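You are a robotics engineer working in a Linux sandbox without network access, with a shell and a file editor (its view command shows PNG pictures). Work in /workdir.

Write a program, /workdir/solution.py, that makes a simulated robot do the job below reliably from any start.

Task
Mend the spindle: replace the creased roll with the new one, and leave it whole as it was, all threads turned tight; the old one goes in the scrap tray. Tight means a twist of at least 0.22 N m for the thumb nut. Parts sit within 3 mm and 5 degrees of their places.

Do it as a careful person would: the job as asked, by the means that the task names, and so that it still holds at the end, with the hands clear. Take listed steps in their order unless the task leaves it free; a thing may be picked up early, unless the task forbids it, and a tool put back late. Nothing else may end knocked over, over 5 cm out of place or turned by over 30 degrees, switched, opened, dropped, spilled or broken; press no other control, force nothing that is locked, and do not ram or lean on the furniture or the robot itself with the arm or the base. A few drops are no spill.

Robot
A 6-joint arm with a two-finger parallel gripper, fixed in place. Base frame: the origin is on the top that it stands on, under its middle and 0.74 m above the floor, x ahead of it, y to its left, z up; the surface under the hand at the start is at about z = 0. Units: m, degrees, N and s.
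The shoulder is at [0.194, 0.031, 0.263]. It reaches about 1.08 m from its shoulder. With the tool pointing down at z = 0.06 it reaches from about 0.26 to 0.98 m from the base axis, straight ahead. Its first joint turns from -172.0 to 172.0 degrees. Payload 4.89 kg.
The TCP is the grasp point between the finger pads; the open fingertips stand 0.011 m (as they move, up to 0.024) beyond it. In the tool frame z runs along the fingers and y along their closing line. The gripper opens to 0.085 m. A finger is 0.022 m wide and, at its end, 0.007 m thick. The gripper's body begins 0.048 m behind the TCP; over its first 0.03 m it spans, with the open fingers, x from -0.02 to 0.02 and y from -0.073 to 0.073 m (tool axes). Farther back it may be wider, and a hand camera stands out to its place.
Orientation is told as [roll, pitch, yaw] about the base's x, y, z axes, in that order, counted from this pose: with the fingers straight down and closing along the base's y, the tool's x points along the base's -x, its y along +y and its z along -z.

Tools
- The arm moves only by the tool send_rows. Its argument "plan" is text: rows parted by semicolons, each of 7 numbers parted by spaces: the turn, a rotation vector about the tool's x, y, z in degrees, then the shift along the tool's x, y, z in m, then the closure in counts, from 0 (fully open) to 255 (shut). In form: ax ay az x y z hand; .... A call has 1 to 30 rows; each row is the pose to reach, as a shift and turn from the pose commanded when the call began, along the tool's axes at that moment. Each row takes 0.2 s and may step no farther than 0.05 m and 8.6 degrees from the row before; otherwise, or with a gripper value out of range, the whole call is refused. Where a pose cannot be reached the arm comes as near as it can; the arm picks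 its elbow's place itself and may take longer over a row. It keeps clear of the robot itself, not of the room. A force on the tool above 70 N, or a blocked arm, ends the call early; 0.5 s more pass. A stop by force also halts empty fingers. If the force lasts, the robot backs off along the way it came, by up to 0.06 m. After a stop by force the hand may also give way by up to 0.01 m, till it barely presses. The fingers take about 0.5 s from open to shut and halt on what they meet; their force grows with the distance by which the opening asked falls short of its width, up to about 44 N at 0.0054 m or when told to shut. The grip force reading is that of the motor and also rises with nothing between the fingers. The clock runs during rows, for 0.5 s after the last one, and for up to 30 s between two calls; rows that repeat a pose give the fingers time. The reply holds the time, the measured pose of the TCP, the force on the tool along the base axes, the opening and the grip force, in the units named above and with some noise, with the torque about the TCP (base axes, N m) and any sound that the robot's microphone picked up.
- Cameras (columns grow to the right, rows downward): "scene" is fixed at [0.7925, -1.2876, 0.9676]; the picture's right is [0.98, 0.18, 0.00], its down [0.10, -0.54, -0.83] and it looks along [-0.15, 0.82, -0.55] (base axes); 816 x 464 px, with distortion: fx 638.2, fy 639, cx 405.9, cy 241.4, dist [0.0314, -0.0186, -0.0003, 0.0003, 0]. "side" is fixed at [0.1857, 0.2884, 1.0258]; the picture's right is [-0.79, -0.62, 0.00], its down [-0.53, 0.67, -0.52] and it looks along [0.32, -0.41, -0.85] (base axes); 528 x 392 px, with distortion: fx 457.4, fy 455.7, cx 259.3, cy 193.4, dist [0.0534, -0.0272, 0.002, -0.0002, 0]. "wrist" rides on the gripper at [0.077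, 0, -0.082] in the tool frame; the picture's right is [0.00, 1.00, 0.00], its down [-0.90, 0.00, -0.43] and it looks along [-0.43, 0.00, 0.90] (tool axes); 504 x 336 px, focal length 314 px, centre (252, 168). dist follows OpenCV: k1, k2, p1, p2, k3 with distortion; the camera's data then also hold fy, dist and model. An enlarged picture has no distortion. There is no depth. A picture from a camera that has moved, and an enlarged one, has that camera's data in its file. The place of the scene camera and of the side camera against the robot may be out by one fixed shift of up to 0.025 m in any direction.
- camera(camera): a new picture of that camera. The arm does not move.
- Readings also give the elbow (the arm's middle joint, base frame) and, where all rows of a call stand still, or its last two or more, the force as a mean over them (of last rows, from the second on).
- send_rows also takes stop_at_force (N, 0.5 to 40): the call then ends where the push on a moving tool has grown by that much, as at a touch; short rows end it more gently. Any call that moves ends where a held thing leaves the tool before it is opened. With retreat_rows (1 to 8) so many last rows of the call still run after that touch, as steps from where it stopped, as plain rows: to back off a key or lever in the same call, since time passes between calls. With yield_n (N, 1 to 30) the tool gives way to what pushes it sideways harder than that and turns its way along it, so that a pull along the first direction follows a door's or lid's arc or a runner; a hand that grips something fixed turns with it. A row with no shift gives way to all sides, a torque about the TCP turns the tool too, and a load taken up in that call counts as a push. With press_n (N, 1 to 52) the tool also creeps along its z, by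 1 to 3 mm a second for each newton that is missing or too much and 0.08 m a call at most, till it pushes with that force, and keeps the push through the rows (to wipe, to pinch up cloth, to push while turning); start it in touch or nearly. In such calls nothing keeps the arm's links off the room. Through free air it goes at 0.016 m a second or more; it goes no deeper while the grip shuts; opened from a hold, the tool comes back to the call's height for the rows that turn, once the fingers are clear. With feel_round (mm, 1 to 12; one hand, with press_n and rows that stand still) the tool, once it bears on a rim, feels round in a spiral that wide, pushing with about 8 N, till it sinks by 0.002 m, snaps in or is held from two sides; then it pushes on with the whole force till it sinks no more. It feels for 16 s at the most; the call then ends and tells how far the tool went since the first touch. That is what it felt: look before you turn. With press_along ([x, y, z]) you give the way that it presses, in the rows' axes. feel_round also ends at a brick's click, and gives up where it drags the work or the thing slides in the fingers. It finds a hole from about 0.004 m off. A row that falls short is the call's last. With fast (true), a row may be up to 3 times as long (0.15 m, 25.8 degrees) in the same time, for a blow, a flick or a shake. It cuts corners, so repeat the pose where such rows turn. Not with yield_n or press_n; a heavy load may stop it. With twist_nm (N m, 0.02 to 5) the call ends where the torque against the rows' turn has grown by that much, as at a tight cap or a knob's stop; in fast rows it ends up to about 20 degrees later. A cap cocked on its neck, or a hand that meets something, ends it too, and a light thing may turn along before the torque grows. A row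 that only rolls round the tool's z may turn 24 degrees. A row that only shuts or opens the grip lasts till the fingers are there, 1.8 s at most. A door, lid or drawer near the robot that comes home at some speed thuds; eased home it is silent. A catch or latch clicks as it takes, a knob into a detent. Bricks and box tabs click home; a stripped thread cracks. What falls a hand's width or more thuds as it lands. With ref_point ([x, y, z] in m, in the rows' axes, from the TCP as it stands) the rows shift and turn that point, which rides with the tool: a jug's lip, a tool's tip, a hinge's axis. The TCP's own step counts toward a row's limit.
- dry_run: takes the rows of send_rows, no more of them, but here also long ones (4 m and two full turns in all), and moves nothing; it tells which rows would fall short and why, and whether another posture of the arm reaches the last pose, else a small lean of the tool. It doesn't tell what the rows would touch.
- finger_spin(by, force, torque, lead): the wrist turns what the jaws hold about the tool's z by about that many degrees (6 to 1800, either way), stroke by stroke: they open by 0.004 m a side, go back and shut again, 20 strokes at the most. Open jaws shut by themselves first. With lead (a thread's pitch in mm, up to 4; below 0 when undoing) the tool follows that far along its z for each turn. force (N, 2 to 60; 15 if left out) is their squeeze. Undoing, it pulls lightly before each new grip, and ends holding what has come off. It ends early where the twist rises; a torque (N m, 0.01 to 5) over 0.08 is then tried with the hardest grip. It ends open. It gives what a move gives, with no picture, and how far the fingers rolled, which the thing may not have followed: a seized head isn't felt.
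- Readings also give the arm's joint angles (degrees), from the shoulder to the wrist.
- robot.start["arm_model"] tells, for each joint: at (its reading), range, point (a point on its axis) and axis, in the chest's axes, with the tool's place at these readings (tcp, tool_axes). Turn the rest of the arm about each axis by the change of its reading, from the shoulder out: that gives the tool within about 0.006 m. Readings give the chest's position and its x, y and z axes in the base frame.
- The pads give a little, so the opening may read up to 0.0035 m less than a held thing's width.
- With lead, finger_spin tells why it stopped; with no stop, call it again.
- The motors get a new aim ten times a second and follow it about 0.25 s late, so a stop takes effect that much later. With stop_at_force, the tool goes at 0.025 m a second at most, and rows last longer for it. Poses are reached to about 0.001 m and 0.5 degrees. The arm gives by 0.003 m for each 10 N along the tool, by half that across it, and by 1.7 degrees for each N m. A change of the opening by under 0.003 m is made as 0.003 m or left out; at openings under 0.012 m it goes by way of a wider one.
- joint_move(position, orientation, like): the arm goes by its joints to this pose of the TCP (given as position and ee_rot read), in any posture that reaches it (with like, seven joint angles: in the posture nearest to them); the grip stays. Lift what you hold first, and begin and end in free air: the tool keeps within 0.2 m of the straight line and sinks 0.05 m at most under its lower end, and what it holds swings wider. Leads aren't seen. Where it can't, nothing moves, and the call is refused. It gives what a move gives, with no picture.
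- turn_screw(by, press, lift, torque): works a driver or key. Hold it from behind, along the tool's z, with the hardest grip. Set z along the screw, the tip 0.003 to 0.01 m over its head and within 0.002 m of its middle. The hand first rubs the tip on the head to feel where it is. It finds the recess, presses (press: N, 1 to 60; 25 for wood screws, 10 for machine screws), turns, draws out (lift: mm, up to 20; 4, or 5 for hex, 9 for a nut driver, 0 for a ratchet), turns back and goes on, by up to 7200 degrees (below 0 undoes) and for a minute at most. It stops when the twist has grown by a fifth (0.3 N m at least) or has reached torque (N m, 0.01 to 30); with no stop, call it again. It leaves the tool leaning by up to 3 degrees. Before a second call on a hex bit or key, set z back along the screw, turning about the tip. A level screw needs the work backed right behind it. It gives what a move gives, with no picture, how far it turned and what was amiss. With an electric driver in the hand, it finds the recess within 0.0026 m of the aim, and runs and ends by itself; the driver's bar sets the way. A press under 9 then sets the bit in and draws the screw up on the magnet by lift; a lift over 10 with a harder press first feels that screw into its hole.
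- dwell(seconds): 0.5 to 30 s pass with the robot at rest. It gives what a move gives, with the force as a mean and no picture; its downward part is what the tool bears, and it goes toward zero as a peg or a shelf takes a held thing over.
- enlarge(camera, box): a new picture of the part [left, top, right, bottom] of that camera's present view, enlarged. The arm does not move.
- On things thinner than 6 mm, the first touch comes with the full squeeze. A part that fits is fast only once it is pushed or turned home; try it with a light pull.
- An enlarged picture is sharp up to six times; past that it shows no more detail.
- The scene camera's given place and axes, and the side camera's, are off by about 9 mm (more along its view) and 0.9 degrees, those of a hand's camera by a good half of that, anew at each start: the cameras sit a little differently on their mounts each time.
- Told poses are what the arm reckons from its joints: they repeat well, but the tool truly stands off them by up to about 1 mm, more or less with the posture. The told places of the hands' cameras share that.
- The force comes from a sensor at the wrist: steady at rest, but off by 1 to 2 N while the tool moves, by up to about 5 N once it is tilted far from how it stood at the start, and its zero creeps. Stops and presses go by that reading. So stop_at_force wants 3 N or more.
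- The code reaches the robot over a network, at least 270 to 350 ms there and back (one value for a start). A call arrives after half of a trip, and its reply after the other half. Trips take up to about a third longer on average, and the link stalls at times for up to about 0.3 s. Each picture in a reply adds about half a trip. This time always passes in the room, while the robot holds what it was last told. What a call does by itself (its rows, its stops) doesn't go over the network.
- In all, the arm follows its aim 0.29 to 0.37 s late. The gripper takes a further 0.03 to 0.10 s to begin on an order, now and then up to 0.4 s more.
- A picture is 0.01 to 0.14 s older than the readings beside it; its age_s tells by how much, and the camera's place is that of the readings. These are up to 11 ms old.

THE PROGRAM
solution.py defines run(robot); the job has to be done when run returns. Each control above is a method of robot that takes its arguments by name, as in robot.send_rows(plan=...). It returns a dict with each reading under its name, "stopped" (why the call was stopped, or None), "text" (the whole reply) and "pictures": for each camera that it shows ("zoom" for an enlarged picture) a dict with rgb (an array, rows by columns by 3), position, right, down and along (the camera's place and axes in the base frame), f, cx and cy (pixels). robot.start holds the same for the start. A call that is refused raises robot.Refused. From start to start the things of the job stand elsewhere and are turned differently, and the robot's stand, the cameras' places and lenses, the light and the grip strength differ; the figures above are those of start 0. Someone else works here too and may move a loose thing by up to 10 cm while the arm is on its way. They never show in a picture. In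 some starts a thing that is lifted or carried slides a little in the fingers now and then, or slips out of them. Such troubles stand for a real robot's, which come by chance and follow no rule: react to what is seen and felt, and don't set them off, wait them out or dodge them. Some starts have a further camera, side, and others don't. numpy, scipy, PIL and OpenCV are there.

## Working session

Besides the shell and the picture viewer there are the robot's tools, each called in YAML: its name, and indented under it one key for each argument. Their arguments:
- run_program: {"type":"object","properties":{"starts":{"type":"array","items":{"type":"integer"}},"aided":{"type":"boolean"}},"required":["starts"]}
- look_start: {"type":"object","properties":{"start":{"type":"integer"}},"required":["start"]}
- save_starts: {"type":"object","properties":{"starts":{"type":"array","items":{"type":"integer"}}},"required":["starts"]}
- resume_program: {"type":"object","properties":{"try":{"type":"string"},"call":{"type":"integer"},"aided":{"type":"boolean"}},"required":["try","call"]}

Start 0 reads:
clock: 0.0
position: [0.3024, -0.4476, 0.4511]
ee_rot: [0.0, 0.0, 0.0]
ft_force: [0.0, -0.2, 0.2]
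ft_torque: [0.02, 0.0, 0.01]
opening: 0.0851
gripper_force: 0.0
joint angles: [-76.8, -0.1, 0.0, 89.3, 89.2, 90.0, -76.8]
elbow: [0.067, 0.002, 0.6882]
chest position: [-0.0001, 0.0001, 0.2631]
chest axes: [[1.0, 0.0, 0.0], [0.0, 1.0, 0.0], [0.0, 0.0, 1.0]]
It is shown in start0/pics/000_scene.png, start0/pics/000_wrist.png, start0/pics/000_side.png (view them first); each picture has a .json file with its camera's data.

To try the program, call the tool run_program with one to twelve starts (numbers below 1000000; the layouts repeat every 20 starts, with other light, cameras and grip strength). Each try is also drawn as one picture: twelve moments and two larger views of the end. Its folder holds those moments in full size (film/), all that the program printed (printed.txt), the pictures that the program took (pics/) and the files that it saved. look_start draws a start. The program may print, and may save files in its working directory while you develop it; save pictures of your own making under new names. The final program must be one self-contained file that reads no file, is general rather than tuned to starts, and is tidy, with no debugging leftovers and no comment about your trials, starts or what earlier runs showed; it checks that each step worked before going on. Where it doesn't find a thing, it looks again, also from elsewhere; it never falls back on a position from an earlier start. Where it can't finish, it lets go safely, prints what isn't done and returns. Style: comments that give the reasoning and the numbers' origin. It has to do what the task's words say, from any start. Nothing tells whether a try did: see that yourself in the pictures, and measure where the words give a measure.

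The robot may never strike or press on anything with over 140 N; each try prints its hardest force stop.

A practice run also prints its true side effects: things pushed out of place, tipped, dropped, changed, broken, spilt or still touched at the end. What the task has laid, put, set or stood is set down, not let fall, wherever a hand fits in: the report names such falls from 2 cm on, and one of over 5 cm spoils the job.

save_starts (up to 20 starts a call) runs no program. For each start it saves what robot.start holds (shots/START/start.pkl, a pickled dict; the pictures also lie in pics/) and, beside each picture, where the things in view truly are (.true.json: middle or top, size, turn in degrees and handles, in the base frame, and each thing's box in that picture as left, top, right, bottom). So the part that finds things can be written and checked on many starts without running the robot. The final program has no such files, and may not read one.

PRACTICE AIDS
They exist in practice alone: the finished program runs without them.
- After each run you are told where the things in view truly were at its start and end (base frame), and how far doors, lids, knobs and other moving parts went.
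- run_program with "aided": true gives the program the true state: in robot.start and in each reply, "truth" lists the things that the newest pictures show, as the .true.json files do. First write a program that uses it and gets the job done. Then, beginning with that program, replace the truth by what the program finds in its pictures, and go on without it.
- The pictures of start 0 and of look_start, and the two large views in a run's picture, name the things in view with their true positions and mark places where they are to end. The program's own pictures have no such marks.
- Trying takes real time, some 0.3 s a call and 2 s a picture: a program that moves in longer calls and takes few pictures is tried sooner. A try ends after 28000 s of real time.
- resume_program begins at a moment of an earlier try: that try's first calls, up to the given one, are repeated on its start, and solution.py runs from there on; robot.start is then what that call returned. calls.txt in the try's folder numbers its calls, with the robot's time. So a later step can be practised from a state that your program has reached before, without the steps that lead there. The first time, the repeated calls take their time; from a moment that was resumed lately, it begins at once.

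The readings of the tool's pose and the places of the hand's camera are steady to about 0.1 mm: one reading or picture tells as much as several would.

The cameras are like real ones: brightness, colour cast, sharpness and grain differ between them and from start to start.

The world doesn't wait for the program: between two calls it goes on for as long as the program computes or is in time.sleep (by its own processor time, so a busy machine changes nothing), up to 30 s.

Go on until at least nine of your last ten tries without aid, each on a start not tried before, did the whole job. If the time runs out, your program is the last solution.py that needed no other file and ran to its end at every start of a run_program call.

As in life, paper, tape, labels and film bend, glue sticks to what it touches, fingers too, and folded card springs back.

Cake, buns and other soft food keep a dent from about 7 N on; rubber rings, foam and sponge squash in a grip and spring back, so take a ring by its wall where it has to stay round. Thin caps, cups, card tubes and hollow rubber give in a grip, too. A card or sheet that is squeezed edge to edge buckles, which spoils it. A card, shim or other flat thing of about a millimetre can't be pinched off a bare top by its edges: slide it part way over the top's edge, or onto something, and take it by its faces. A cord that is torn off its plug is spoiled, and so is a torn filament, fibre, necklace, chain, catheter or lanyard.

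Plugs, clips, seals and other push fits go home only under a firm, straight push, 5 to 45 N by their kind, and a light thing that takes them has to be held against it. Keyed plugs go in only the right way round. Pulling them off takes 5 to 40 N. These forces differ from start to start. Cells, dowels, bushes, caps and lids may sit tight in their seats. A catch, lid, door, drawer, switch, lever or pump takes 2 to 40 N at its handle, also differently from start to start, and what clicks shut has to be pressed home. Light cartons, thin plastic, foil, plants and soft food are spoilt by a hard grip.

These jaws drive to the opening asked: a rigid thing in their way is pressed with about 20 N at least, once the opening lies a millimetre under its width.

```bash
cd /workdir; ls -laR . | head -50; cat start0/pics/*.json
```

```text
.:
total 16
drwxr-xr-x  4 agent agent 4096 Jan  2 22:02 .
drwxr-xr-x 22 root  root  4096 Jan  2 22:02 ..
drwxr-xr-x  2 agent agent 4096 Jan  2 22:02 pics
drwxr-xr-x  3 agent agent 4096 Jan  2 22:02 start0

./pics:
total 8
drwxr-xr-x 2 agent agent 4096 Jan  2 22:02 .
drwxr-xr-x 4 agent agent 4096 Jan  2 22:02 ..

./start0:
total 12
drwxr-xr-x 3 agent agent 4096 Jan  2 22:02 .
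drwxr-xr-x 4 agent agent 4096 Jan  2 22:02 ..
drwxr-xr-x 2 agent agent 4096 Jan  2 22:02 pics

./start0/pics:
total 1068
drwxr-xr-x 2 agent agent   4096 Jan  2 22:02 .
drwxr-xr-x 3 agent agent   4096 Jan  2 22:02 ..
-rw-r--r-- 1 agent agent    277 Jan  1  1970 000_scene.json
-rw-r--r-- 1 agent agent 512214 Jan  1  1970 000_scene.png
-rw-r--r-- 1 agent agent    277 Jan  1  1970 000_side.json
-rw-r--r-- 1 agent agent 287207 Jan  1  1970 000_side.png
-rw-r--r-- 1 agent agent    194 Jan  1  1970 000_wrist.json
-rw-r--r-- 1 agent agent 262229 Jan  1  1970 000_wrist.png
{"position": [0.7925, -1.2876, 0.9676], "right": [0.9835, 0.1808, 0.0], "down": [0.0997, -0.5424, -0.8342], "along": [-0.1508, 0.8204, -0.5515], "f": 638.2, "cx": 405.9, "cy": 241.4, "fy": 639.0, "dist": [0.0314, -0.0186, -0.0003, 0.0003, 0], "model": "radial", "age_s": 0.102}{"position": [0.1857, 0.2884, 1.0258], "right": [-0.7867, -0.6173, 0.0], "down": [-0.5268, 0.6714, -0.5213], "along": [0.3218, -0.4101, -0.8534], "f": 457.4, "cx": 259.3, "cy": 193.4, "fy": 455.7, "dist": [0.0534, -0.0272, 0.002, -0.0002, 0], "model": "radial", "age_s": 0.102}{"position": [0.2265, -0.4472, 0.5329], "right": [0.0007, 1.0, 0.0006], "down": [0.9038, -0.0009, 0.428], "along": [0.428, 0.0003, -0.9038], "f": 313.5, "cx": 252.0, "cy": 168.0, "age_s": 0.027}
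```

View /workdir/start0/pics/000_scene.png

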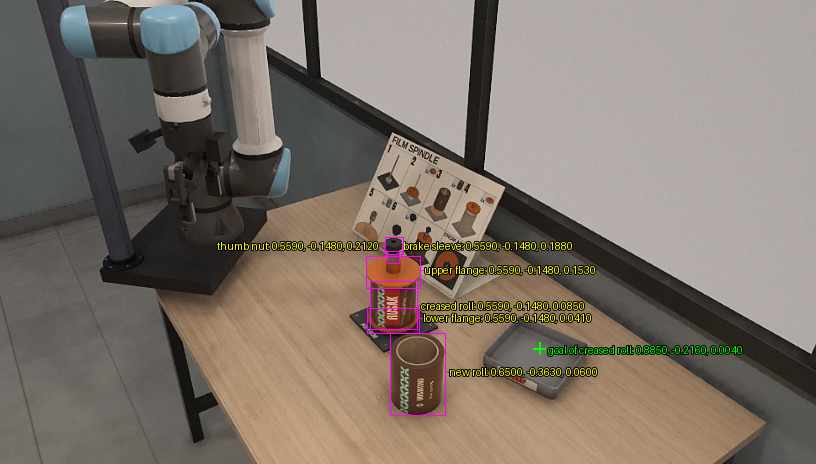

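View /workdir/start0/pics/000_wrist.png

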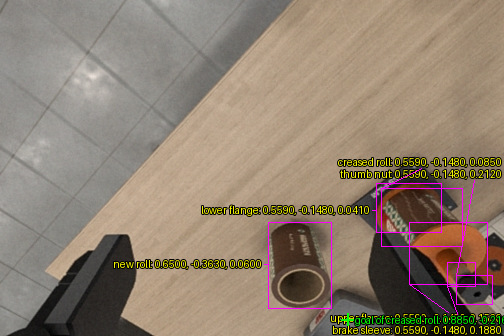

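View /workdir/start0/pics/000_side.png

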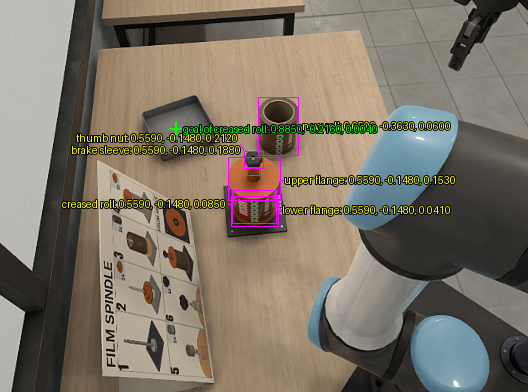

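save_starts:
  starts: [0,1,2,3,4,5,6,7,8,9,10,11,12,13,14,15,16,17,18,19]

```text
shots/0: start.pkl, pics/000_scene.true.json, pics/000_wrist.true.json, pics/000_side.true.json
shots/1: start.pkl, pics/000_scene.true.json, pics/000_wrist.true.json, pics/000_side.true.json
shots/2: start.pkl, pics/000_scene.true.json, pics/000_wrist.true.json, pics/000_side.true.json
shots/3: start.pkl, pics/000_scene.true.json, pics/000_wrist.true.json, pics/000_side.true.json
shots/4: start.pkl, pics/000_scene.true.json, pics/000_wrist.true.json, pics/000_side.true.json
shots/5: start.pkl, pics/000_scene.true.json, pics/000_wrist.true.json, pics/000_side.true.json
shots/6: start.pkl, pics/000_scene.true.json, pics/000_wrist.true.json, pics/000_side.true.json
shots/7: start.pkl, pics/000_scene.true.json, pics/000_wrist.true.json, pics/000_side.true.json
shots/8: start.pkl, pics/000_scene.true.json, pics/000_wrist.true.json, pics/000_side.true.json
shots/9: start.pkl, pics/000_scene.true.json, pics/000_wrist.true.json, pics/000_side.true.json
shots/10: start.pkl, pics/000_scene.true.json, pics/000_wrist.true.json, pics/000_side.true.json
shots/11: start.pkl, pics/000_scene.true.json, pics/000_wrist.true.json, pics/000_side.true.json
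shots/12: start.pkl, pics/000_scene.true.json, pics/000_wrist.true.json, pics/000_side.true.json
shots/13: start.pkl, pics/000_scene.true.json, pics/000_wrist.true.json, pics/000_side.true.json
shots/14: start.pkl, pics/000_scene.true.json, pics/000_wrist.true.json, pics/000_side.true.json
shots/15: start.pkl, pics/000_scene.true.json, pics/000_wrist.true.json, pics/000_side.true.json
shots/16: start.pkl, pics/000_scene.true.json, pics/000_wrist.true.json, pics/000_side.true.json
shots/17: start.pkl, pics/000_scene.true.json, pics/000_wrist.true.json, pics/000_side.true.json
shots/18: start.pkl, pics/000_scene.true.json, pics/000_wrist.true.json, pics/000_side.true.json
shots/19: start.pkl, pics/000_scene.true.json, pics/000_wrist.true.json, pics/000_side.true.json
```

```bash
cd /workdir; ls -R shots | head -40; cat shots/0/pics/*scene.true.json; nproc; free -g; python3 -c "import cv2, scipy, numpy; print(cv2.__version__, scipy.__version__, numpy.__version__)"; pip list 2>/dev/null
```

```text
shots:
0
1
10
11
12
13
14
15
16
17
18
19
2
3
4
5
6
7
8
9

shots/0:
pics
start.pkl

shots/0/pics:
000_scene.json
000_scene.png
000_scene.true.json
000_side.json
000_side.png
000_side.true.json
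000_wrist.json
000_wrist.png
000_wrist.true.json

shots/1:
pics
start.pkl
{"time_s": 0.0, "things": [{"name": "lower flange", "centre": [0.559, -0.148, 0.041], "size": [0.12, 0.12, 0.041], "yaw": -45.0, "tilt": 0, "foot_top_z": [0.02, 0.061], "box": [367, 308, 419, 333]}, {"name": "new roll", "centre": [0.65, -0.363, 0.06], "size": [0.104, 0.104, 0.12], "yaw": 77.0, "tilt": 0, "foot_top_z": [0.0, 0.12], "box": [390, 333, 445, 415]}, {"name": "upper flange", "centre": [0.559, -0.148, 0.153], "size": [0.12, 0.12, 0.047], "yaw": -45.0, "tilt": 0, "foot_top_z": [0.129, 0.176], "box": [366, 256, 420, 288]}, {"name": "brake sleeve", "centre": [0.559, -0.148, 0.188], "size": [0.026, 0.026, 0.024], "yaw": -45.0, "tilt": 0, "foot_top_z": [0.176, 0.2], "box": [387, 251, 399, 263]}, {"name": "thumb nut", "centre": [0.559, -0.148, 0.212], "size": [0.039, 0.039, 0.024], "yaw": -45.0, "tilt": 0, "foot_top_z": [0.2, 0.224], "box": [385, 237, 403, 254]}, {"name": "creased roll", "centre": [0.559, -0.148, 0.085], "size": [0.104, 0.104, 0.12], "yaw": -45.0, "tilt": 0, "foot_top_z": [0.025, 0.145], "box": [370, 281, 417, 329]}, {"name": "film scrap", "top": [0.885, -0.216, 0.004], "size": [0.164, 0.164], "yaw": -26.0}]}2
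               total        used        free      shared  buff/cache   available
Mem:               3           0           3           0           0           3
Swap:              0           0           0
4.12.0 1.16.1 2.3.5
```

```bash
cd /workdir; python3 -c "
import json,pickle
for s in range(20):
    d=pickle.load(open(f'shots/{s}/start.pkl','rb'))
    t=json.load(open(f'shots/{s}/pics/000_scene.true.json'))
    print(s,d['position'],d['ee_rot'],d['joint angles'] if 'joint angles' in d else '', list(d['pictures']), d['pictures']['scene']['position'], d['pictures']['scene']['rgb'].shape)
    for x in t['things']: print('   ',x['name'],x.get('centre',x.get('top')),x['size'],x['yaw'],x.get('foot_top_z'))
d=pickle.load(open(f'shots/0/start.pkl','rb'))
for k,v in d.items():
    if k!='pictures': print(k,v)
for k,v in d['pictures'].items(): print(k,{a:b for a,b in v.items() if a!='rgb'})
"
```

```text
0 [0.3024, -0.4476, 0.4511] [0.0, 0.0, 0.0] [-76.8, -0.1, 0.0, 89.3, 89.2, 90.0, -76.8] ['scene', 'wrist', 'side'] [ 0.7925 -1.2876  0.9676] (464, 816, 3)
    lower flange [0.559, -0.148, 0.041] [0.12, 0.12, 0.041] -45.0 [0.02, 0.061]
    new roll [0.65, -0.363, 0.06] [0.104, 0.104, 0.12] 77.0 [0.0, 0.12]
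    upper flange [0.559, -0.148, 0.153] [0.12, 0.12, 0.047] -45.0 [0.129, 0.176]
    brake sleeve [0.559, -0.148, 0.188] [0.026, 0.026, 0.024] -45.0 [0.176, 0.2]
    thumb nut [0.559, -0.148, 0.212] [0.039, 0.039, 0.024] -45.0 [0.2, 0.224]
    creased roll [0.559, -0.148, 0.085] [0.104, 0.104, 0.12] -45.0 [0.025, 0.145]
    film scrap [0.885, -0.216, 0.004] [0.164, 0.164] -26.0 None
1 [0.4063, -0.268, 0.4534] [0.0, 0.0, 0.0] [-55.6, -10.2, 0.0, 98.1, 88.0, 90.0, -55.6] ['scene', 'wrist', 'side'] [ 0.6655 -1.1138  1.0389] (464, 816, 3)
    lower flange [0.523, -0.113, 0.041] [0.12, 0.12, 0.041] -45.0 [0.02, 0.061]
    new roll [0.592, -0.314, 0.06] [0.104, 0.104, 0.12] -142.0 [0.0, 0.12]
    upper flange [0.523, -0.113, 0.153] [0.12, 0.12, 0.047] -45.0 [0.129, 0.176]
    brake sleeve [0.523, -0.113, 0.188] [0.026, 0.026, 0.024] -45.0 [0.176, 0.2]
    thumb nut [0.523, -0.113, 0.212] [0.039, 0.039, 0.024] -45.0 [0.2, 0.224]
    creased roll [0.523, -0.113, 0.085] [0.104, 0.104, 0.12] -45.0 [0.025, 0.145]
    film scrap [0.802, -0.133, 0.004] [0.164, 0.164] -44.0 None
2 [0.6277, -0.0752, 0.408] [0.0, 0.0, 0.1] [-21.1, 8.9, 0.0, 85.9, 94.8, 90.0, -21.2] ['scene', 'wrist', 'side'] [ 0.528  -1.3714  1.0129] (464, 816, 3)
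    lower flange [0.453, -0.255, 0.041] [0.12, 0.12, 0.041] -45.0 [0.02, 0.061]
    new roll [0.508, -0.471, 0.06] [0.104, 0.104, 0.12] -22.0 [0.0, 0.12]
    upper flange [0.453, -0.255, 0.153] [0.12, 0.12, 0.047] -45.0 [0.129, 0.176]
    brake sleeve [0.453, -0.255, 0.188] [0.026, 0.026, 0.024] -45.0 [0.176, 0.2]
    thumb nut [0.453, -0.255, 0.212] [0.039, 0.039, 0.024] -45.0 [0.2, 0.224]
    creased roll [0.453, -0.255, 0.085] [0.104, 0.104, 0.12] -45.0 [0.025, 0.145]
    film scrap [0.747, -0.431, 0.004] [0.164, 0.164] -26.0 None
    film spindle leaflet [0.516, 0.051, 0.133] [0.42, 0.193, 0.265] -43.0 [0.0, 0.265]
3 [0.3511, -0.4369, 0.4584] [0.0, 0.0, 0.2] [-71.1, 2.1, 0.0, 86.0, 88.2, 90.0, -71.3] ['scene', 'wrist', 'side'] [ 0.6008 -1.4332  0.891 ] (464, 816, 3)
    lower flange [0.488, -0.219, 0.041] [0.12, 0.12, 0.041] -45.0 [0.02, 0.061]
    new roll [0.574, -0.416, 0.06] [0.104, 0.104, 0.12] 110.0 [0.0, 0.12]
    upper flange [0.488, -0.219, 0.153] [0.12, 0.12, 0.047] -45.0 [0.129, 0.176]
    brake sleeve [0.488, -0.219, 0.188] [0.026, 0.026, 0.024] -45.0 [0.176, 0.2]
    thumb nut [0.488, -0.219, 0.212] [0.039, 0.039, 0.024] -45.0 [0.2, 0.224]
    creased roll [0.488, -0.219, 0.085] [0.104, 0.104, 0.12] -45.0 [0.025, 0.145]
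    film scrap [0.786, -0.466, 0.004] [0.164, 0.164] -45.0 None
4 [0.4937, 0.1274, 0.4851] [0.0, 0.0, 0.0] [-0.9, -7.9, 0.0, 91.6, 83.7, 90.0, -0.9] ['scene', 'wrist', 'side'] [ 0.586  -1.236   1.0753] (464, 816, 3)
    lower flange [0.559, -0.219, 0.041] [0.12, 0.12, 0.041] -45.0 [0.02, 0.061]
    new roll [0.642, -0.38, 0.06] [0.104, 0.104, 0.12] -71.0 [0.0, 0.12]
    upper flange [0.559, -0.219, 0.153] [0.12, 0.12, 0.047] -45.0 [0.129, 0.176]
    brake sleeve [0.559, -0.219, 0.188] [0.026, 0.026, 0.024] -45.0 [0.176, 0.2]
    thumb nut [0.559, -0.219, 0.212] [0.039, 0.039, 0.024] -45.0 [0.2, 0.224]
    creased roll [0.559, -0.219, 0.085] [0.104, 0.104, 0.12] -45.0 [0.025, 0.145]
    film scrap [0.915, -0.218, 0.004] [0.164, 0.164] -29.0 None
    film spindle leaflet [0.506, 0.228, 0.133] [0.42, 0.193, 0.265] -55.0 [0.0, 0.265]
5 [0.3711, 0.3858, 0.4215] [0.0, 0.0, 0.0] [35.4, -1.9, 0.0, 95.5, 93.6, 90.0, 35.4] ['scene', 'wrist', 'side'] [0.8943 0.7789 0.8697] (464, 816, 3)
    lower flange [0.219, 0.417, 0.041] [0.12, 0.12, 0.041] 45.0 [0.02, 0.061]
    new roll [0.275, 0.575, 0.06] [0.104, 0.104, 0.12] 156.0 [0.0, 0.12]
    upper flange [0.219, 0.417, 0.153] [0.12, 0.12, 0.047] 45.0 [0.129, 0.176]
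    brake sleeve [0.219, 0.417, 0.188] [0.026, 0.026, 0.024] 45.0 [0.176, 0.2]
    thumb nut [0.219, 0.417, 0.212] [0.039, 0.039, 0.024] 45.0 [0.2, 0.224]
    creased roll [0.219, 0.417, 0.085] [0.104, 0.104, 0.12] 45.0 [0.025, 0.145]
    film scrap [0.388, 0.749, 0.004] [0.164, 0.164] 41.0 None
6 [0.2659, -0.3975, 0.4869] [-0.1, 0.0, 0.0] [-80.0, -8.5, 0.0, 91.8, 83.5, 90.1, -80.0] ['scene', 'wrist', 'side'] [ 0.4198 -1.2674  1.0839] (464, 816, 3)
    lower flange [0.594, -0.184, 0.041] [0.12, 0.12, 0.041] -45.0 [0.02, 0.061]
    new roll [0.668, -0.419, 0.06] [0.104, 0.104, 0.12] -77.0 [0.0, 0.12]
    upper flange [0.594, -0.184, 0.153] [0.12, 0.12, 0.047] -45.0 [0.129, 0.176]
    brake sleeve [0.594, -0.184, 0.188] [0.026, 0.026, 0.024] -45.0 [0.176, 0.2]
    thumb nut [0.594, -0.184, 0.212] [0.039, 0.039, 0.024] -45.0 [0.2, 0.224]
    creased roll [0.594, -0.184, 0.085] [0.104, 0.104, 0.12] -45.0 [0.025, 0.145]
    film scrap [0.947, -0.209, 0.004] [0.164, 0.164] -9.0 None
7 [0.1535, -0.5295, 0.4546] [0.0, 0.0, 0.0] [-94.4, 3.9, 0.0, 84.6, 88.5, 90.0, -94.4] ['scene', 'wrist', 'side'] [ 0.4671 -1.2091  0.7391] (464, 816, 3)
    lower flange [0.523, -0.255, 0.041] [0.12, 0.12, 0.041] -45.0 [0.02, 0.061]
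    new roll [0.566, -0.492, 0.06] [0.104, 0.104, 0.12] -158.0 [0.0, 0.12]
    upper flange [0.523, -0.255, 0.153] [0.12, 0.12, 0.047] -45.0 [0.129, 0.176]
    brake sleeve [0.523, -0.255, 0.188] [0.026, 0.026, 0.024] -45.0 [0.176, 0.2]
    thumb nut [0.523, -0.255, 0.212] [0.039, 0.039, 0.024] -45.0 [0.2, 0.224]
    creased roll [0.523, -0.255, 0.085] [0.104, 0.104, 0.12] -45.0 [0.025, 0.145]
    film scrap [0.808, -0.412, 0.004] [0.164, 0.164] -47.0 None
8 [0.3941, -0.2132, 0.4519] [0.0, 0.0, 0.0] [-52.3, -16.1, 0.0, 102.8, 86.6, 90.0, -52.3] ['scene', 'wrist', 'side'] [ 0.6389 -0.7788  0.9846] (464, 816, 3)
    lower flange [0.559, -0.148, 0.041] [0.12, 0.12, 0.041] -45.0 [0.02, 0.061]
    new roll [0.62, -0.338, 0.06] [0.104, 0.104, 0.12] 31.0 [0.0, 0.12]
    upper flange [0.559, -0.148, 0.153] [0.12, 0.12, 0.047] -45.0 [0.129, 0.176]
    brake sleeve [0.559, -0.148, 0.188] [0.026, 0.026, 0.024] -45.0 [0.176, 0.2]
    thumb nut [0.559, -0.148, 0.212] [0.039, 0.039, 0.024] -45.0 [0.2, 0.224]
    creased roll [0.559, -0.148, 0.085] [0.104, 0.104, 0.12] -45.0 [0.025, 0.145]
    film scrap [0.836, -0.207, 0.004] [0.164, 0.164] -22.0 None
9 [0.4387, 0.0679, 0.4275] [0.0, 0.0, -0.1] [-10.2, -18.0, 0.0, 107.6, 89.6, 90.0, -10.1] ['scene', 'wrist', 'side'] [ 0.4993 -1.3816  1.0422] (464, 816, 3)
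    lower flange [0.523, -0.255, 0.041] [0.12, 0.12, 0.041] -45.0 [0.02, 0.061]
    new roll [0.639, -0.365, 0.06] [0.104, 0.104, 0.12] -55.0 [0.0, 0.12]
    upper flange [0.523, -0.255, 0.153] [0.12, 0.12, 0.047] -45.0 [0.129, 0.176]
    brake sleeve [0.523, -0.255, 0.188] [0.026, 0.026, 0.024] -45.0 [0.176, 0.2]
    thumb nut [0.523, -0.255, 0.212] [0.039, 0.039, 0.024] -45.0 [0.2, 0.224]
    creased roll [0.523, -0.255, 0.085] [0.104, 0.104, 0.12] -45.0 [0.025, 0.145]
    film scrap [0.877, -0.439, 0.004] [0.164, 0.164] -65.0 None
    film spindle leaflet [0.471, 0.208, 0.133] [0.42, 0.193, 0.265] -46.0 [0.0, 0.265]
10 [0.6263, -0.0215, 0.4316] [0.0, 0.0, 0.0] [-15.9, 8.0, 0.0, 83.5, 91.5, 90.0, -15.9] ['scene', 'wrist', 'side'] [ 0.7405 -1.1013  0.7953] (464, 816, 3)
    lower flange [0.453, -0.255, 0.041] [0.12, 0.12, 0.041] -45.0 [0.02, 0.061]
    new roll [0.451, -0.483, 0.06] [0.104, 0.104, 0.12] 38.0 [0.0, 0.12]
    upper flange [0.453, -0.255, 0.153] [0.12, 0.12, 0.047] -45.0 [0.129, 0.176]
    brake sleeve [0.453, -0.255, 0.188] [0.026, 0.026, 0.024] -45.0 [0.176, 0.2]
    thumb nut [0.453, -0.255, 0.212] [0.039, 0.039, 0.024] -45.0 [0.2, 0.224]
    creased roll [0.453, -0.255, 0.085] [0.104, 0.104, 0.12] -45.0 [0.025, 0.145]
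    film scrap [0.834, -0.338, 0.004] [0.164, 0.164] -35.0 None
11 [0.5522, 0.0773, 0.5007] [0.0, 0.0, 0.0] [-6.7, -1.1, 0.0, 83.1, 82.0, 90.0, -6.7] ['scene', 'wrist', 'side'] [ 0.945  -0.9169  0.7801] (464, 816, 3)
    lower flange [0.559, -0.148, 0.041] [0.12, 0.12, 0.041] -45.0 [0.02, 0.061]
    new roll [0.559, -0.355, 0.06] [0.104, 0.104, 0.12] -34.0 [0.0, 0.12]
    upper flange [0.559, -0.148, 0.153] [0.12, 0.12, 0.047] -45.0 [0.129, 0.176]
    brake sleeve [0.559, -0.148, 0.188] [0.026, 0.026, 0.024] -45.0 [0.176, 0.2]
    thumb nut [0.559, -0.148, 0.212] [0.039, 0.039, 0.024] -45.0 [0.2, 0.224]
    creased roll [0.559, -0.148, 0.085] [0.104, 0.104, 0.12] -45.0 [0.025, 0.145]
    film scrap [0.881, -0.228, 0.004] [0.164, 0.164] -28.0 None
    film spindle leaflet [0.613, 0.168, 0.133] [0.42, 0.193, 0.265] -35.0 [0.0, 0.265]
12 [0.4896, 0.3306, 0.4607] [0.0, 0.0, 0.1] [23.3, 4.5, 0.0, 83.1, 87.6, 90.0, 23.2] ['scene', 'wrist', 'side'] [ 0.8324 -0.5158  0.744 ] (464, 816, 3)
    lower flange [0.45, 0.29, 0.041] [0.12, 0.12, 0.041] 0.0 [0.02, 0.061]
    new roll [0.644, 0.207, 0.06] [0.104, 0.104, 0.12] 100.0 [0.0, 0.12]
    upper flange [0.45, 0.29, 0.153] [0.12, 0.12, 0.047] 0.0 [0.129, 0.176]
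    brake sleeve [0.45, 0.29, 0.188] [0.026, 0.026, 0.024] 0.0 [0.176, 0.2]
    thumb nut [0.45, 0.29, 0.212] [0.039, 0.039, 0.024] 0.0 [0.2, 0.224]
    creased roll [0.45, 0.29, 0.085] [0.104, 0.104, 0.12] 0.0 [0.025, 0.145]
    film scrap [0.752, 0.464, 0.004] [0.164, 0.164] -24.0 None
13 [0.5593, 0.0265, 0.4175] [0.0, 0.0, 0.0] [-12.5, -1.2, 0.0, 95.4, 94.1, 90.0, -12.5] ['scene', 'wrist', 'side'] [ 1.5086 -0.0522  1.0765] (464, 816, 3)
    lower flange [0.45, 0.19, 0.041] [0.12, 0.12, 0.041] 0.0 [0.02, 0.061]
    new roll [0.648, 0.143, 0.06] [0.104, 0.104, 0.12] 96.0 [0.0, 0.12]
    upper flange [0.45, 0.19, 0.153] [0.12, 0.12, 0.047] 0.0 [0.129, 0.176]
    brake sleeve [0.45, 0.19, 0.188] [0.026, 0.026, 0.024] 0.0 [0.176, 0.2]
    thumb nut [0.45, 0.19, 0.212] [0.039, 0.039, 0.024] 0.0 [0.2, 0.224]
    creased roll [0.45, 0.19, 0.085] [0.104, 0.104, 0.12] 0.0 [0.025, 0.145]
    film scrap [0.799, 0.373, 0.004] [0.164, 0.164] 20.0 None
14 [0.3147, -0.3086, 0.4425] [-0.1, 0.0, 0.1] [-70.0, -15.7, 0.0, 103.9, 88.2, 90.1, -70.1] ['scene', 'wrist', 'side'] [ 1.1226 -0.7254  0.9293] (464, 816, 3)
    lower flange [0.523, -0.255, 0.041] [0.12, 0.12, 0.041] -45.0 [0.02, 0.061]
    new roll [0.637, -0.361, 0.06] [0.104, 0.104, 0.12] 64.0 [0.0, 0.12]
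    upper flange [0.523, -0.255, 0.153] [0.12, 0.12, 0.047] -45.0 [0.129, 0.176]
    brake sleeve [0.523, -0.255, 0.188] [0.026, 0.026, 0.024] -45.0 [0.176, 0.2]
    thumb nut [0.523, -0.255, 0.212] [0.039, 0.039, 0.024] -45.0 [0.2, 0.224]
    creased roll [0.523, -0.255, 0.085] [0.104, 0.104, 0.12] -45.0 [0.025, 0.145]
    film scrap [0.872, -0.44, 0.004] [0.164, 0.164] -73.0 None
15 [0.44, 0.3747, 0.4744] [0.0, 0.0, 0.0] [30.0, 3.5, 0.0, 82.3, 85.7, 90.0, 30.1] ['scene', 'wrist', 'side'] [0.7936 0.8353 0.9364] (464, 816, 3)
    lower flange [0.255, 0.382, 0.041] [0.12, 0.12, 0.041] 45.0 [0.02, 0.061]
    new roll [0.42, 0.454, 0.06] [0.104, 0.104, 0.12] 80.0 [0.0, 0.12]
    upper flange [0.255, 0.382, 0.153] [0.12, 0.12, 0.047] 45.0 [0.129, 0.176]
    brake sleeve [0.255, 0.382, 0.188] [0.026, 0.026, 0.024] 45.0 [0.176, 0.2]
    thumb nut [0.255, 0.382, 0.212] [0.039, 0.039, 0.024] 45.0 [0.2, 0.224]
    creased roll [0.255, 0.382, 0.085] [0.104, 0.104, 0.12] 45.0 [0.025, 0.145]
    film scrap [0.305, 0.732, 0.004] [0.164, 0.164] 22.0 None
16 [0.4455, 0.0515, 0.4909] [0.0, 0.0, 0.0] [-12.5, -16.7, 0.0, 97.5, 80.8, 90.0, -12.6] ['scene', 'wrist', 'side'] [ 0.579  -0.7864  0.9113] (464, 816, 3)
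    lower flange [0.523, -0.113, 0.041] [0.12, 0.12, 0.041] -45.0 [0.02, 0.061]
    new roll [0.639, -0.388, 0.06] [0.104, 0.104, 0.12] -17.0 [0.0, 0.12]
    upper flange [0.523, -0.113, 0.153] [0.12, 0.12, 0.047] -45.0 [0.129, 0.176]
    brake sleeve [0.523, -0.113, 0.188] [0.026, 0.026, 0.024] -45.0 [0.176, 0.2]
    thumb nut [0.523, -0.113, 0.212] [0.039, 0.039, 0.024] -45.0 [0.2, 0.224]
    creased roll [0.523, -0.113, 0.085] [0.104, 0.104, 0.12] -45.0 [0.025, 0.145]
    film scrap [0.752, -0.179, 0.004] [0.164, 0.164] -58.0 None
    film spindle leaflet [0.55, 0.155, 0.133] [0.42, 0.193, 0.265] -50.0 [0.0, 0.265]
17 [0.4561, -0.0279, 0.465] [0.0, 0.0, 0.1] [-23.7, -16.0, 0.0, 100.8, 84.9, 90.0, -23.8] ['scene', 'wrist', 'side'] [ 0.2388 -1.2306  1.1721] (464, 816, 3)
    lower flange [0.453, -0.255, 0.041] [0.12, 0.12, 0.041] -45.0 [0.02, 0.061]
    new roll [0.58, -0.523, 0.06] [0.104, 0.104, 0.12] 91.0 [0.0, 0.12]
    upper flange [0.453, -0.255, 0.153] [0.12, 0.12, 0.047] -45.0 [0.129, 0.176]
    brake sleeve [0.453, -0.255, 0.188] [0.026, 0.026, 0.024] -45.0 [0.176, 0.2]
    thumb nut [0.453, -0.255, 0.212] [0.039, 0.039, 0.024] -45.0 [0.2, 0.224]
    creased roll [0.453, -0.255, 0.085] [0.104, 0.104, 0.12] -45.0 [0.025, 0.145]
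    film scrap [0.781, -0.302, 0.004] [0.164, 0.164] -32.0 None
    film spindle leaflet [0.314, 0.146, 0.133] [0.42, 0.193, 0.265] -56.0 [0.0, 0.265]
18 [0.4348, 0.1136, 0.4312] [0.0, -0.1, 0.0] [-3.2, -17.1, 0.0, 106.5, 89.6, 89.9, -3.2] ['scene', 'wrist', 'side'] [ 0.7704 -0.8838  0.8395] (464, 816, 3)
    lower flange [0.523, -0.113, 0.041] [0.12, 0.12, 0.041] -45.0 [0.02, 0.061]
    new roll [0.704, -0.155, 0.06] [0.104, 0.104, 0.12] 129.0 [0.0, 0.12]
    upper flange [0.523, -0.113, 0.153] [0.12, 0.12, 0.047] -45.0 [0.129, 0.176]
    brake sleeve [0.523, -0.113, 0.188] [0.026, 0.026, 0.024] -45.0 [0.176, 0.2]
    thumb nut [0.523, -0.113, 0.212] [0.039, 0.039, 0.024] -45.0 [0.2, 0.224]
    creased roll [0.523, -0.113, 0.085] [0.104, 0.104, 0.12] -45.0 [0.025, 0.145]
    film scrap [0.865, -0.29, 0.004] [0.164, 0.164] -55.0 None
    film spindle leaflet [0.479, 0.245, 0.133] [0.42, 0.193, 0.265] -42.0 [0.0, 0.265]
19 [0.4194, -0.1777, 0.4074] [0.0, 0.0, 0.0] [-45.8, -15.5, 0.0, 108.9, 93.4, 90.0, -45.8] ['scene', 'wrist', 'side'] [ 0.8634 -0.7894  1.0126] (464, 816, 3)
    lower flange [0.559, -0.219, 0.041] [0.12, 0.12, 0.041] -45.0 [0.02, 0.061]
    new roll [0.605, -0.432, 0.06] [0.104, 0.104, 0.12] -71.0 [0.0, 0.12]
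    upper flange [0.559, -0.219, 0.153] [0.12, 0.12, 0.047] -45.0 [0.129, 0.176]
    brake sleeve [0.559, -0.219, 0.188] [0.026, 0.026, 0.024] -45.0 [0.176, 0.2]
    thumb nut [0.559, -0.219, 0.212] [0.039, 0.039, 0.024] -45.0 [0.2, 0.224]
    creased roll [0.559, -0.219, 0.085] [0.104, 0.104, 0.12] -45.0 [0.025, 0.145]
    film scrap [0.838, -0.408, 0.004] [0.164, 0.164] -40.0 None
stopped None
text clock: 0.0
position: [0.3024, -0.4476, 0.4511]
ee_rot: [0.0, 0.0, 0.0]
ft_force: [0.0, -0.2, 0.2]
ft_torque: [0.02, 0.0, 0.01]
opening: 0.0851
gripper_force: 0.0
joint angles: [-76.8, -0.1, 0.0, 89.3, 89.2, 90.0, -76.8]
elbow: [0.067, 0.002, 0.6882]
chest position: [-0.0001, 0.0001, 0.2631]
chest axes: [[1.0, 0.0, 0.0], [0.0, 1.0, 0.0], [0.0, 0.0, 1.0]]
clock 0.0
position [0.3024, -0.4476, 0.4511]
ee_rot [0.0, 0.0, 0.0]
ft_force [0.0, -0.2, 0.2]
ft_torque [0.02, 0.0, 0.01]
opening 0.0851
gripper_force 0.0
joint angles [-76.8, -0.1, 0.0, 89.3, 89.2, 90.0, -76.8]
elbow [0.067, 0.002, 0.6882]
chest position [-0.0001, 0.0001, 0.2631]
chest axes [[1.0, 0.0, 0.0], [0.0, 1.0, 0.0], [0.0, 0.0, 1.0]]
arm_model {'at': [-76.82, -0.09, 0.0, 89.32, 89.19, 90.0, -76.78], 'range': [[-170.0, 170.0], [-95.0, 112.0], [0.0, 0.0], [2.0, 164.0], [-66.0, 273.0], [-170.0, 170.0], [-175.0, 175.0]], 'point': [[0.06, 0.0, 0.0], [0.1944, 0.0315, 0.0], [0.1944, 0.0315, 0.0], [0.0667, 0.0022, 0.425], [0.1561, -0.3794, 0.4303], [0.2797, -0.3504, 0.4303], [0.3025, -0.4477, 0.3303]], 'axis': [[0.0, 0.0, 1.0], [0.9736, 0.2281, 0.0], [0.0, 0.0, 0.0], [0.9736, 0.2281, 0.0], [-0.9736, -0.2281, 0.0], [-0.2281, 0.9736, 0.0007], [-0.0002, 0.0006, -1.0]], 'slides': [False, False, False, False, False, False, False], 'tcp': [0.3025, -0.4476, 0.1882], 'tool_axes': [[-1.0, 0.0007, 0.0002], [0.0007, 1.0, 0.0006], [-0.0002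, 0.0006, -1.0]]}
scene {'position': array([ 0.7925, -1.2876,  0.9676]), 'right': array([0.9835, 0.1808, 0.    ]), 'down': array([ 0.0997, -0.5424, -0.8342]), 'along': array([-0.1508,  0.8204, -0.5515]), 'f': 638.2, 'cx': 405.9, 'cy': 241.4, 'fy': 639.0, 'dist': array([ 0.0314, -0.0186, -0.0003,  0.0003,  0.    ]), 'model': 'radial', 'age_s': 0.102}
wrist {'position': array([ 0.2265, -0.4472,  0.5329]), 'right': array([7.e-04, 1.e+00, 6.e-04]), 'down': array([ 9.038e-01, -9.000e-04,  4.280e-01]), 'along': array([ 4.280e-01,  3.000e-04, -9.038e-01]), 'f': 313.5, 'cx': 252.0, 'cy': 168.0, 'age_s': 0.027}
side {'position': array([0.1857, 0.2884, 1.0258]), 'right': array([-0.7867, -0.6173,  0.    ]), 'down': array([-0.5268,  0.6714, -0.5213]), 'along': array([ 0.3218, -0.4101, -0.8534]), 'f': 457.4, 'cx': 259.3, 'cy': 193.4, 'fy': 455.7, 'dist': array([ 0.0534, -0.0272,  0.002 , -0.0002,  0.    ]), 'model': 'radial', 'age_s': 0.102}
```

```bash
cd /workdir; python3 -c "
import cv2,pickle,numpy as np
for cam in ['scene','wrist','side']:
  ims=[]
  for s in range(20):
    d=pickle.load(open(f'shots/{s}/start.pkl','rb'))
    im=cv2.resize(d['pictures'][cam]['rgb'][...,::-1],(480,290),interpolation=cv2.INTER_AREA)
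    cv2.putText(im,str(s),(5,25),0,1,(0,255,0),2)
    ims.append(im)
  cv2.imwrite(f'm_{cam}.png',np.vstack([np.hstack(ims[i*4:i*4+4]) for i in range(5)]))
"
```

```text
(no output)
```

View /workdir/m_scene.png

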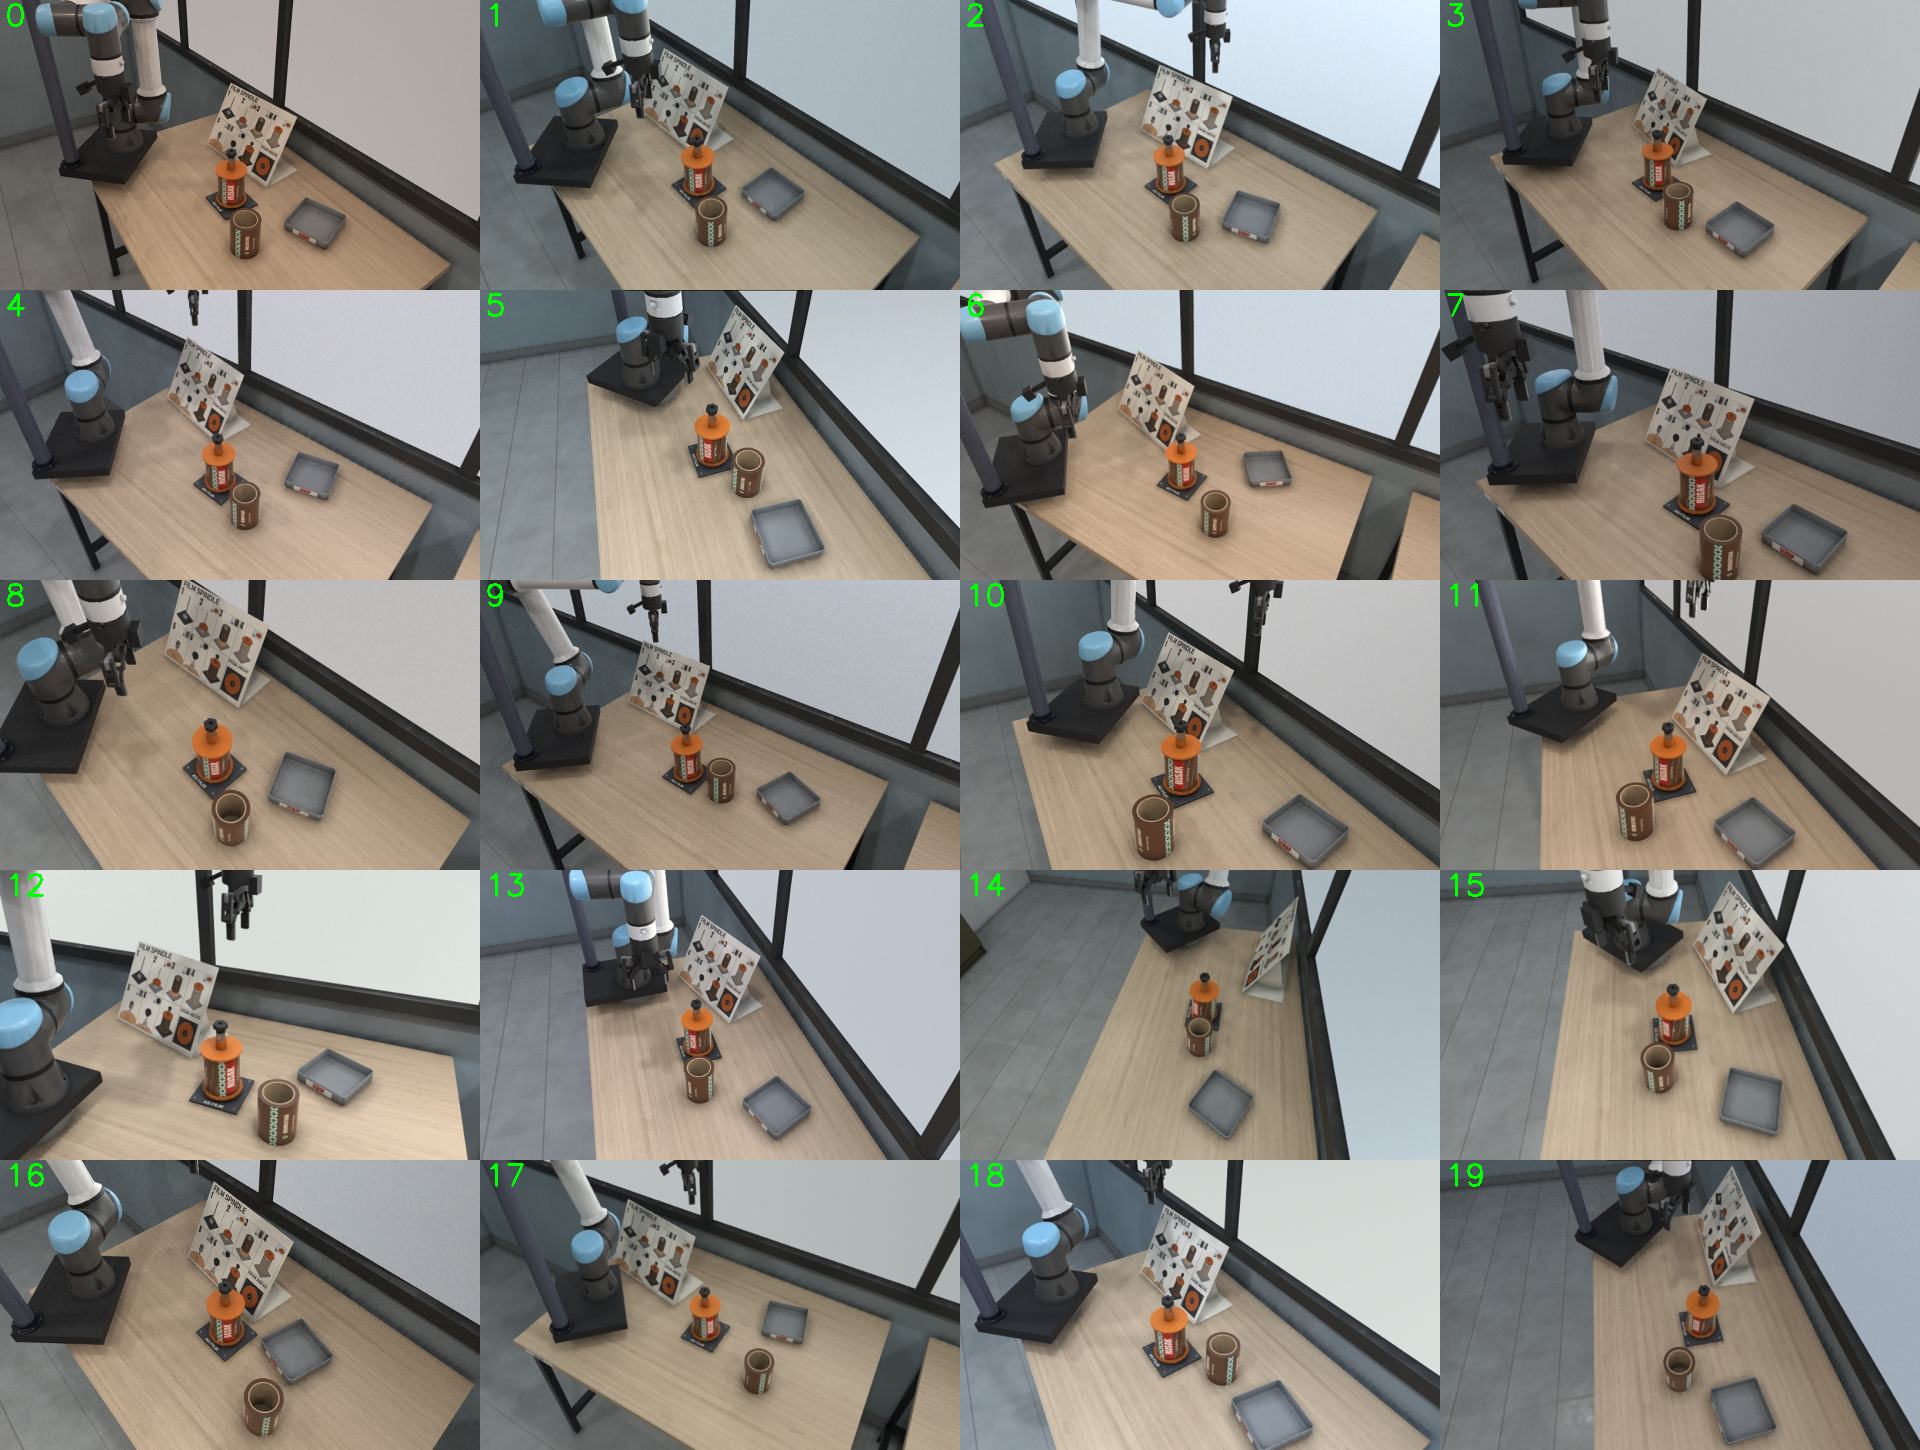

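```bash
cd /workdir; cat > solution.py <<'EOF'
import numpy as np
def run(robot):
    r=robot.enlarge(camera="scene", box=[345,125,515,300])
    print(r["text"]); print({k:v for k,v in r["pictures"]["zoom"].items() if k!="rgb"}, r["pictures"]["zoom"]["rgb"].shape)
    r=robot.enlarge(camera="scene", box=[335,225,455,355])
    print({k:v for k,v in r["pictures"]["zoom"].items() if k!="rgb"}, r["pictures"]["zoom"]["rgb"].shape)
    r=robot.enlarge(camera="scene", box=[364,230,424,290])
    print({k:v for k,v in r["pictures"]["zoom"].items() if k!="rgb"}, r["pictures"]["zoom"]["rgb"].shape)
    r=robot.enlarge(camera="side", box=[90,150,220,390])
    print({k:v for k,v in r["pictures"]["zoom"].items() if k!="rgb"}, r["pictures"]["zoom"]["rgb"].shape)
    r=robot.camera(camera="wrist")
    print(r["text"], list(r), list(r["pictures"]))
    r=robot.send_rows(plan="0 0 0 0 0 -0.01 0")
    print(r["text"], list(r), list(r["pictures"]))
    print([m for m in dir(robot) if not m.startswith('_')])
    r=robot.dry_run(plan="0 0 0 -0.3 0.3 0.1 0")
    print(r)
EOF
```

```text
(no output)
```

run_program:
  starts: [0]
  aided: true

```text
start 0: the program ran to its end; ended at 4 s after 7 calls; force stops 0; side effects: none; picture: runs/002_start0/film.png
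truly, at the start (base frame, m): lower flange middle [0.559, -0.148, 0.041], turned -45.0 degrees; new roll middle [0.65, -0.363, 0.06], turned 77.0 degrees; upper flange middle [0.559, -0.148, 0.153], turned -45.0 degrees; brake sleeve middle [0.559, -0.148, 0.188], turned -45.0 degrees; thumb nut middle [0.559, -0.148, 0.212], turned -45.0 degrees; creased roll middle [0.559, -0.148, 0.085], turned -45.0 degrees; film scrap top [0.885, -0.216, 0.004], turned -26.0 degrees
truly, at the end (base frame, m): lower flange middle [0.559, -0.148, 0.041], turned -45.0 degrees; new roll middle [0.65, -0.363, 0.06], turned 77.0 degrees; upper flange middle [0.559, -0.148, 0.153], turned -45.0 degrees; brake sleeve middle [0.559, -0.148, 0.188], turned -45.0 degrees; thumb nut middle [0.559, -0.148, 0.212], turned -45.0 degrees; creased roll middle [0.559, -0.148, 0.085], turned -45.0 degrees; film scrap top [0.885, -0.216, 0.004], turned -26.0 degrees
 -1.2876,  0.9676]), 'right': array([0.9835, 0.1808, 0.    ]), 'down': array([ 0.0997, -0.5424, -0.8342]), 'along': array([-0.1508,  0.8204, -0.5515]), 'f': 2258.9, 'cx': 446.5, 'cy': 57.8, 'age_s': 0.086} (459, 816, 3)
{'position': array([ 0.7925, -1.2876,  0.9676]), 'right': array([0.9835, 0.1808, 0.    ]), 'down': array([ 0.0997, -0.5424, -0.8342]), 'along': array([-0.1508,  0.8204, -0.5515]), 'f': 4884.3, 'cx': 498.7, 'cy': 87.2, 'age_s': 0.091} (459, 816, 3)
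{'position': array([0.1857, 0.2884, 1.0258]), 'right': array([-0.7867, -0.6173,  0.    ]), 'down': array([-0.5268,  0.6714, -0.5213]), 'along': array([ 0.3218, -0.4101, -0.8534]), 'f': 752.9, 'cx': 434.2, 'cy': 71.6, 'age_s': 0.079} (393, 528, 3)
taken ['stopped', 'text', 'taken', 'truth', 'pictures'] ['wrist']
clock: 3.6
position: [0.3024, -0.4478, 0.461]
ee_rot: [0.0, 0.0, 0.0]
ft_force: [0.0, 0.1, -0.1]
ft_torque: [-0.02, 0.01, -0.01]
opening: 0.0851
gripper_force: 0.1
joint angles: [-76.8, -0.1, 0.0, 87.8, 87.7, 90.0, -76.8]
elbow: [0.067, 0.002, 0.6882]
joints allow a turn about the tool's z of: [250.0, -90.0]
chest position: [-0.0001, 0.0001, 0.2631]
chest axes: [[1.0, 0.0, 0.0], [0.0, 1.0, 0.0], [0.0, 0.0, 1.0]] ['stopped', 'text', 'clock', 'position', 'ee_rot', 'ft_force', 'ft_torque', 'opening', 'gripper_force', 'joint angles', 'elbow', "joints allow a turn about the tool's z of", 'chest position', 'chest axes', 'truth', 'pictures'] []
['Refused', 'start']
{'stopped': None, 'text': 'every row is in reach', 'every row is in reach': '', 'truth': [{'name': 'lower flange', 'centre': [0.559, -0.148, 0.041], 'size': [0.12, 0.12, 0.041], 'yaw': -45.0, 'tilt': 0, 'foot_top_z': [0.02, 0.061]}, {'name': 'new roll', 'centre': [0.65, -0.363, 0.06], 'size': [0.104, 0.104, 0.12], 'yaw': 77.0, 'tilt': 0, 'foot_top_z': [0.0, 0.12]}, {'name': 'upper flange', 'centre': [0.559, -0.148, 0.153], 'size': [0.12, 0.12, 0.047], 'yaw': -45.0, 'tilt': 0, 'foot_top_z': [0.129, 0.176]}, {'name': 'brake sleeve', 'centre': [0.559, -0.148, 0.188], 'size': [0.026, 0.026, 0.024], 'yaw': -45.0, 'tilt': 0, 'foot_top_z': [0.176, 0.2]}, {'name': 'thumb nut', 'centre': [0.559, -0.148, 0.212], 'size': [0.039, 0.039, 0.024], 'yaw': -45.0, 'tilt': 0, 'foot_top_z': [0.2, 0.224]}, {'name': 'creased roll',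 'centre': [0.559, -0.148, 0.085], 'size': [0.104, 0.104, 0.12], 'yaw': -45.0, 'tilt': 0, 'foot_top_z': [0.025, 0.145]}, {'name': 'film scrap', 'top': [0.885, -0.216, 0.004], 'size': [0.164, 0.164], 'yaw': -26.0}], 'pictures': {}}
```

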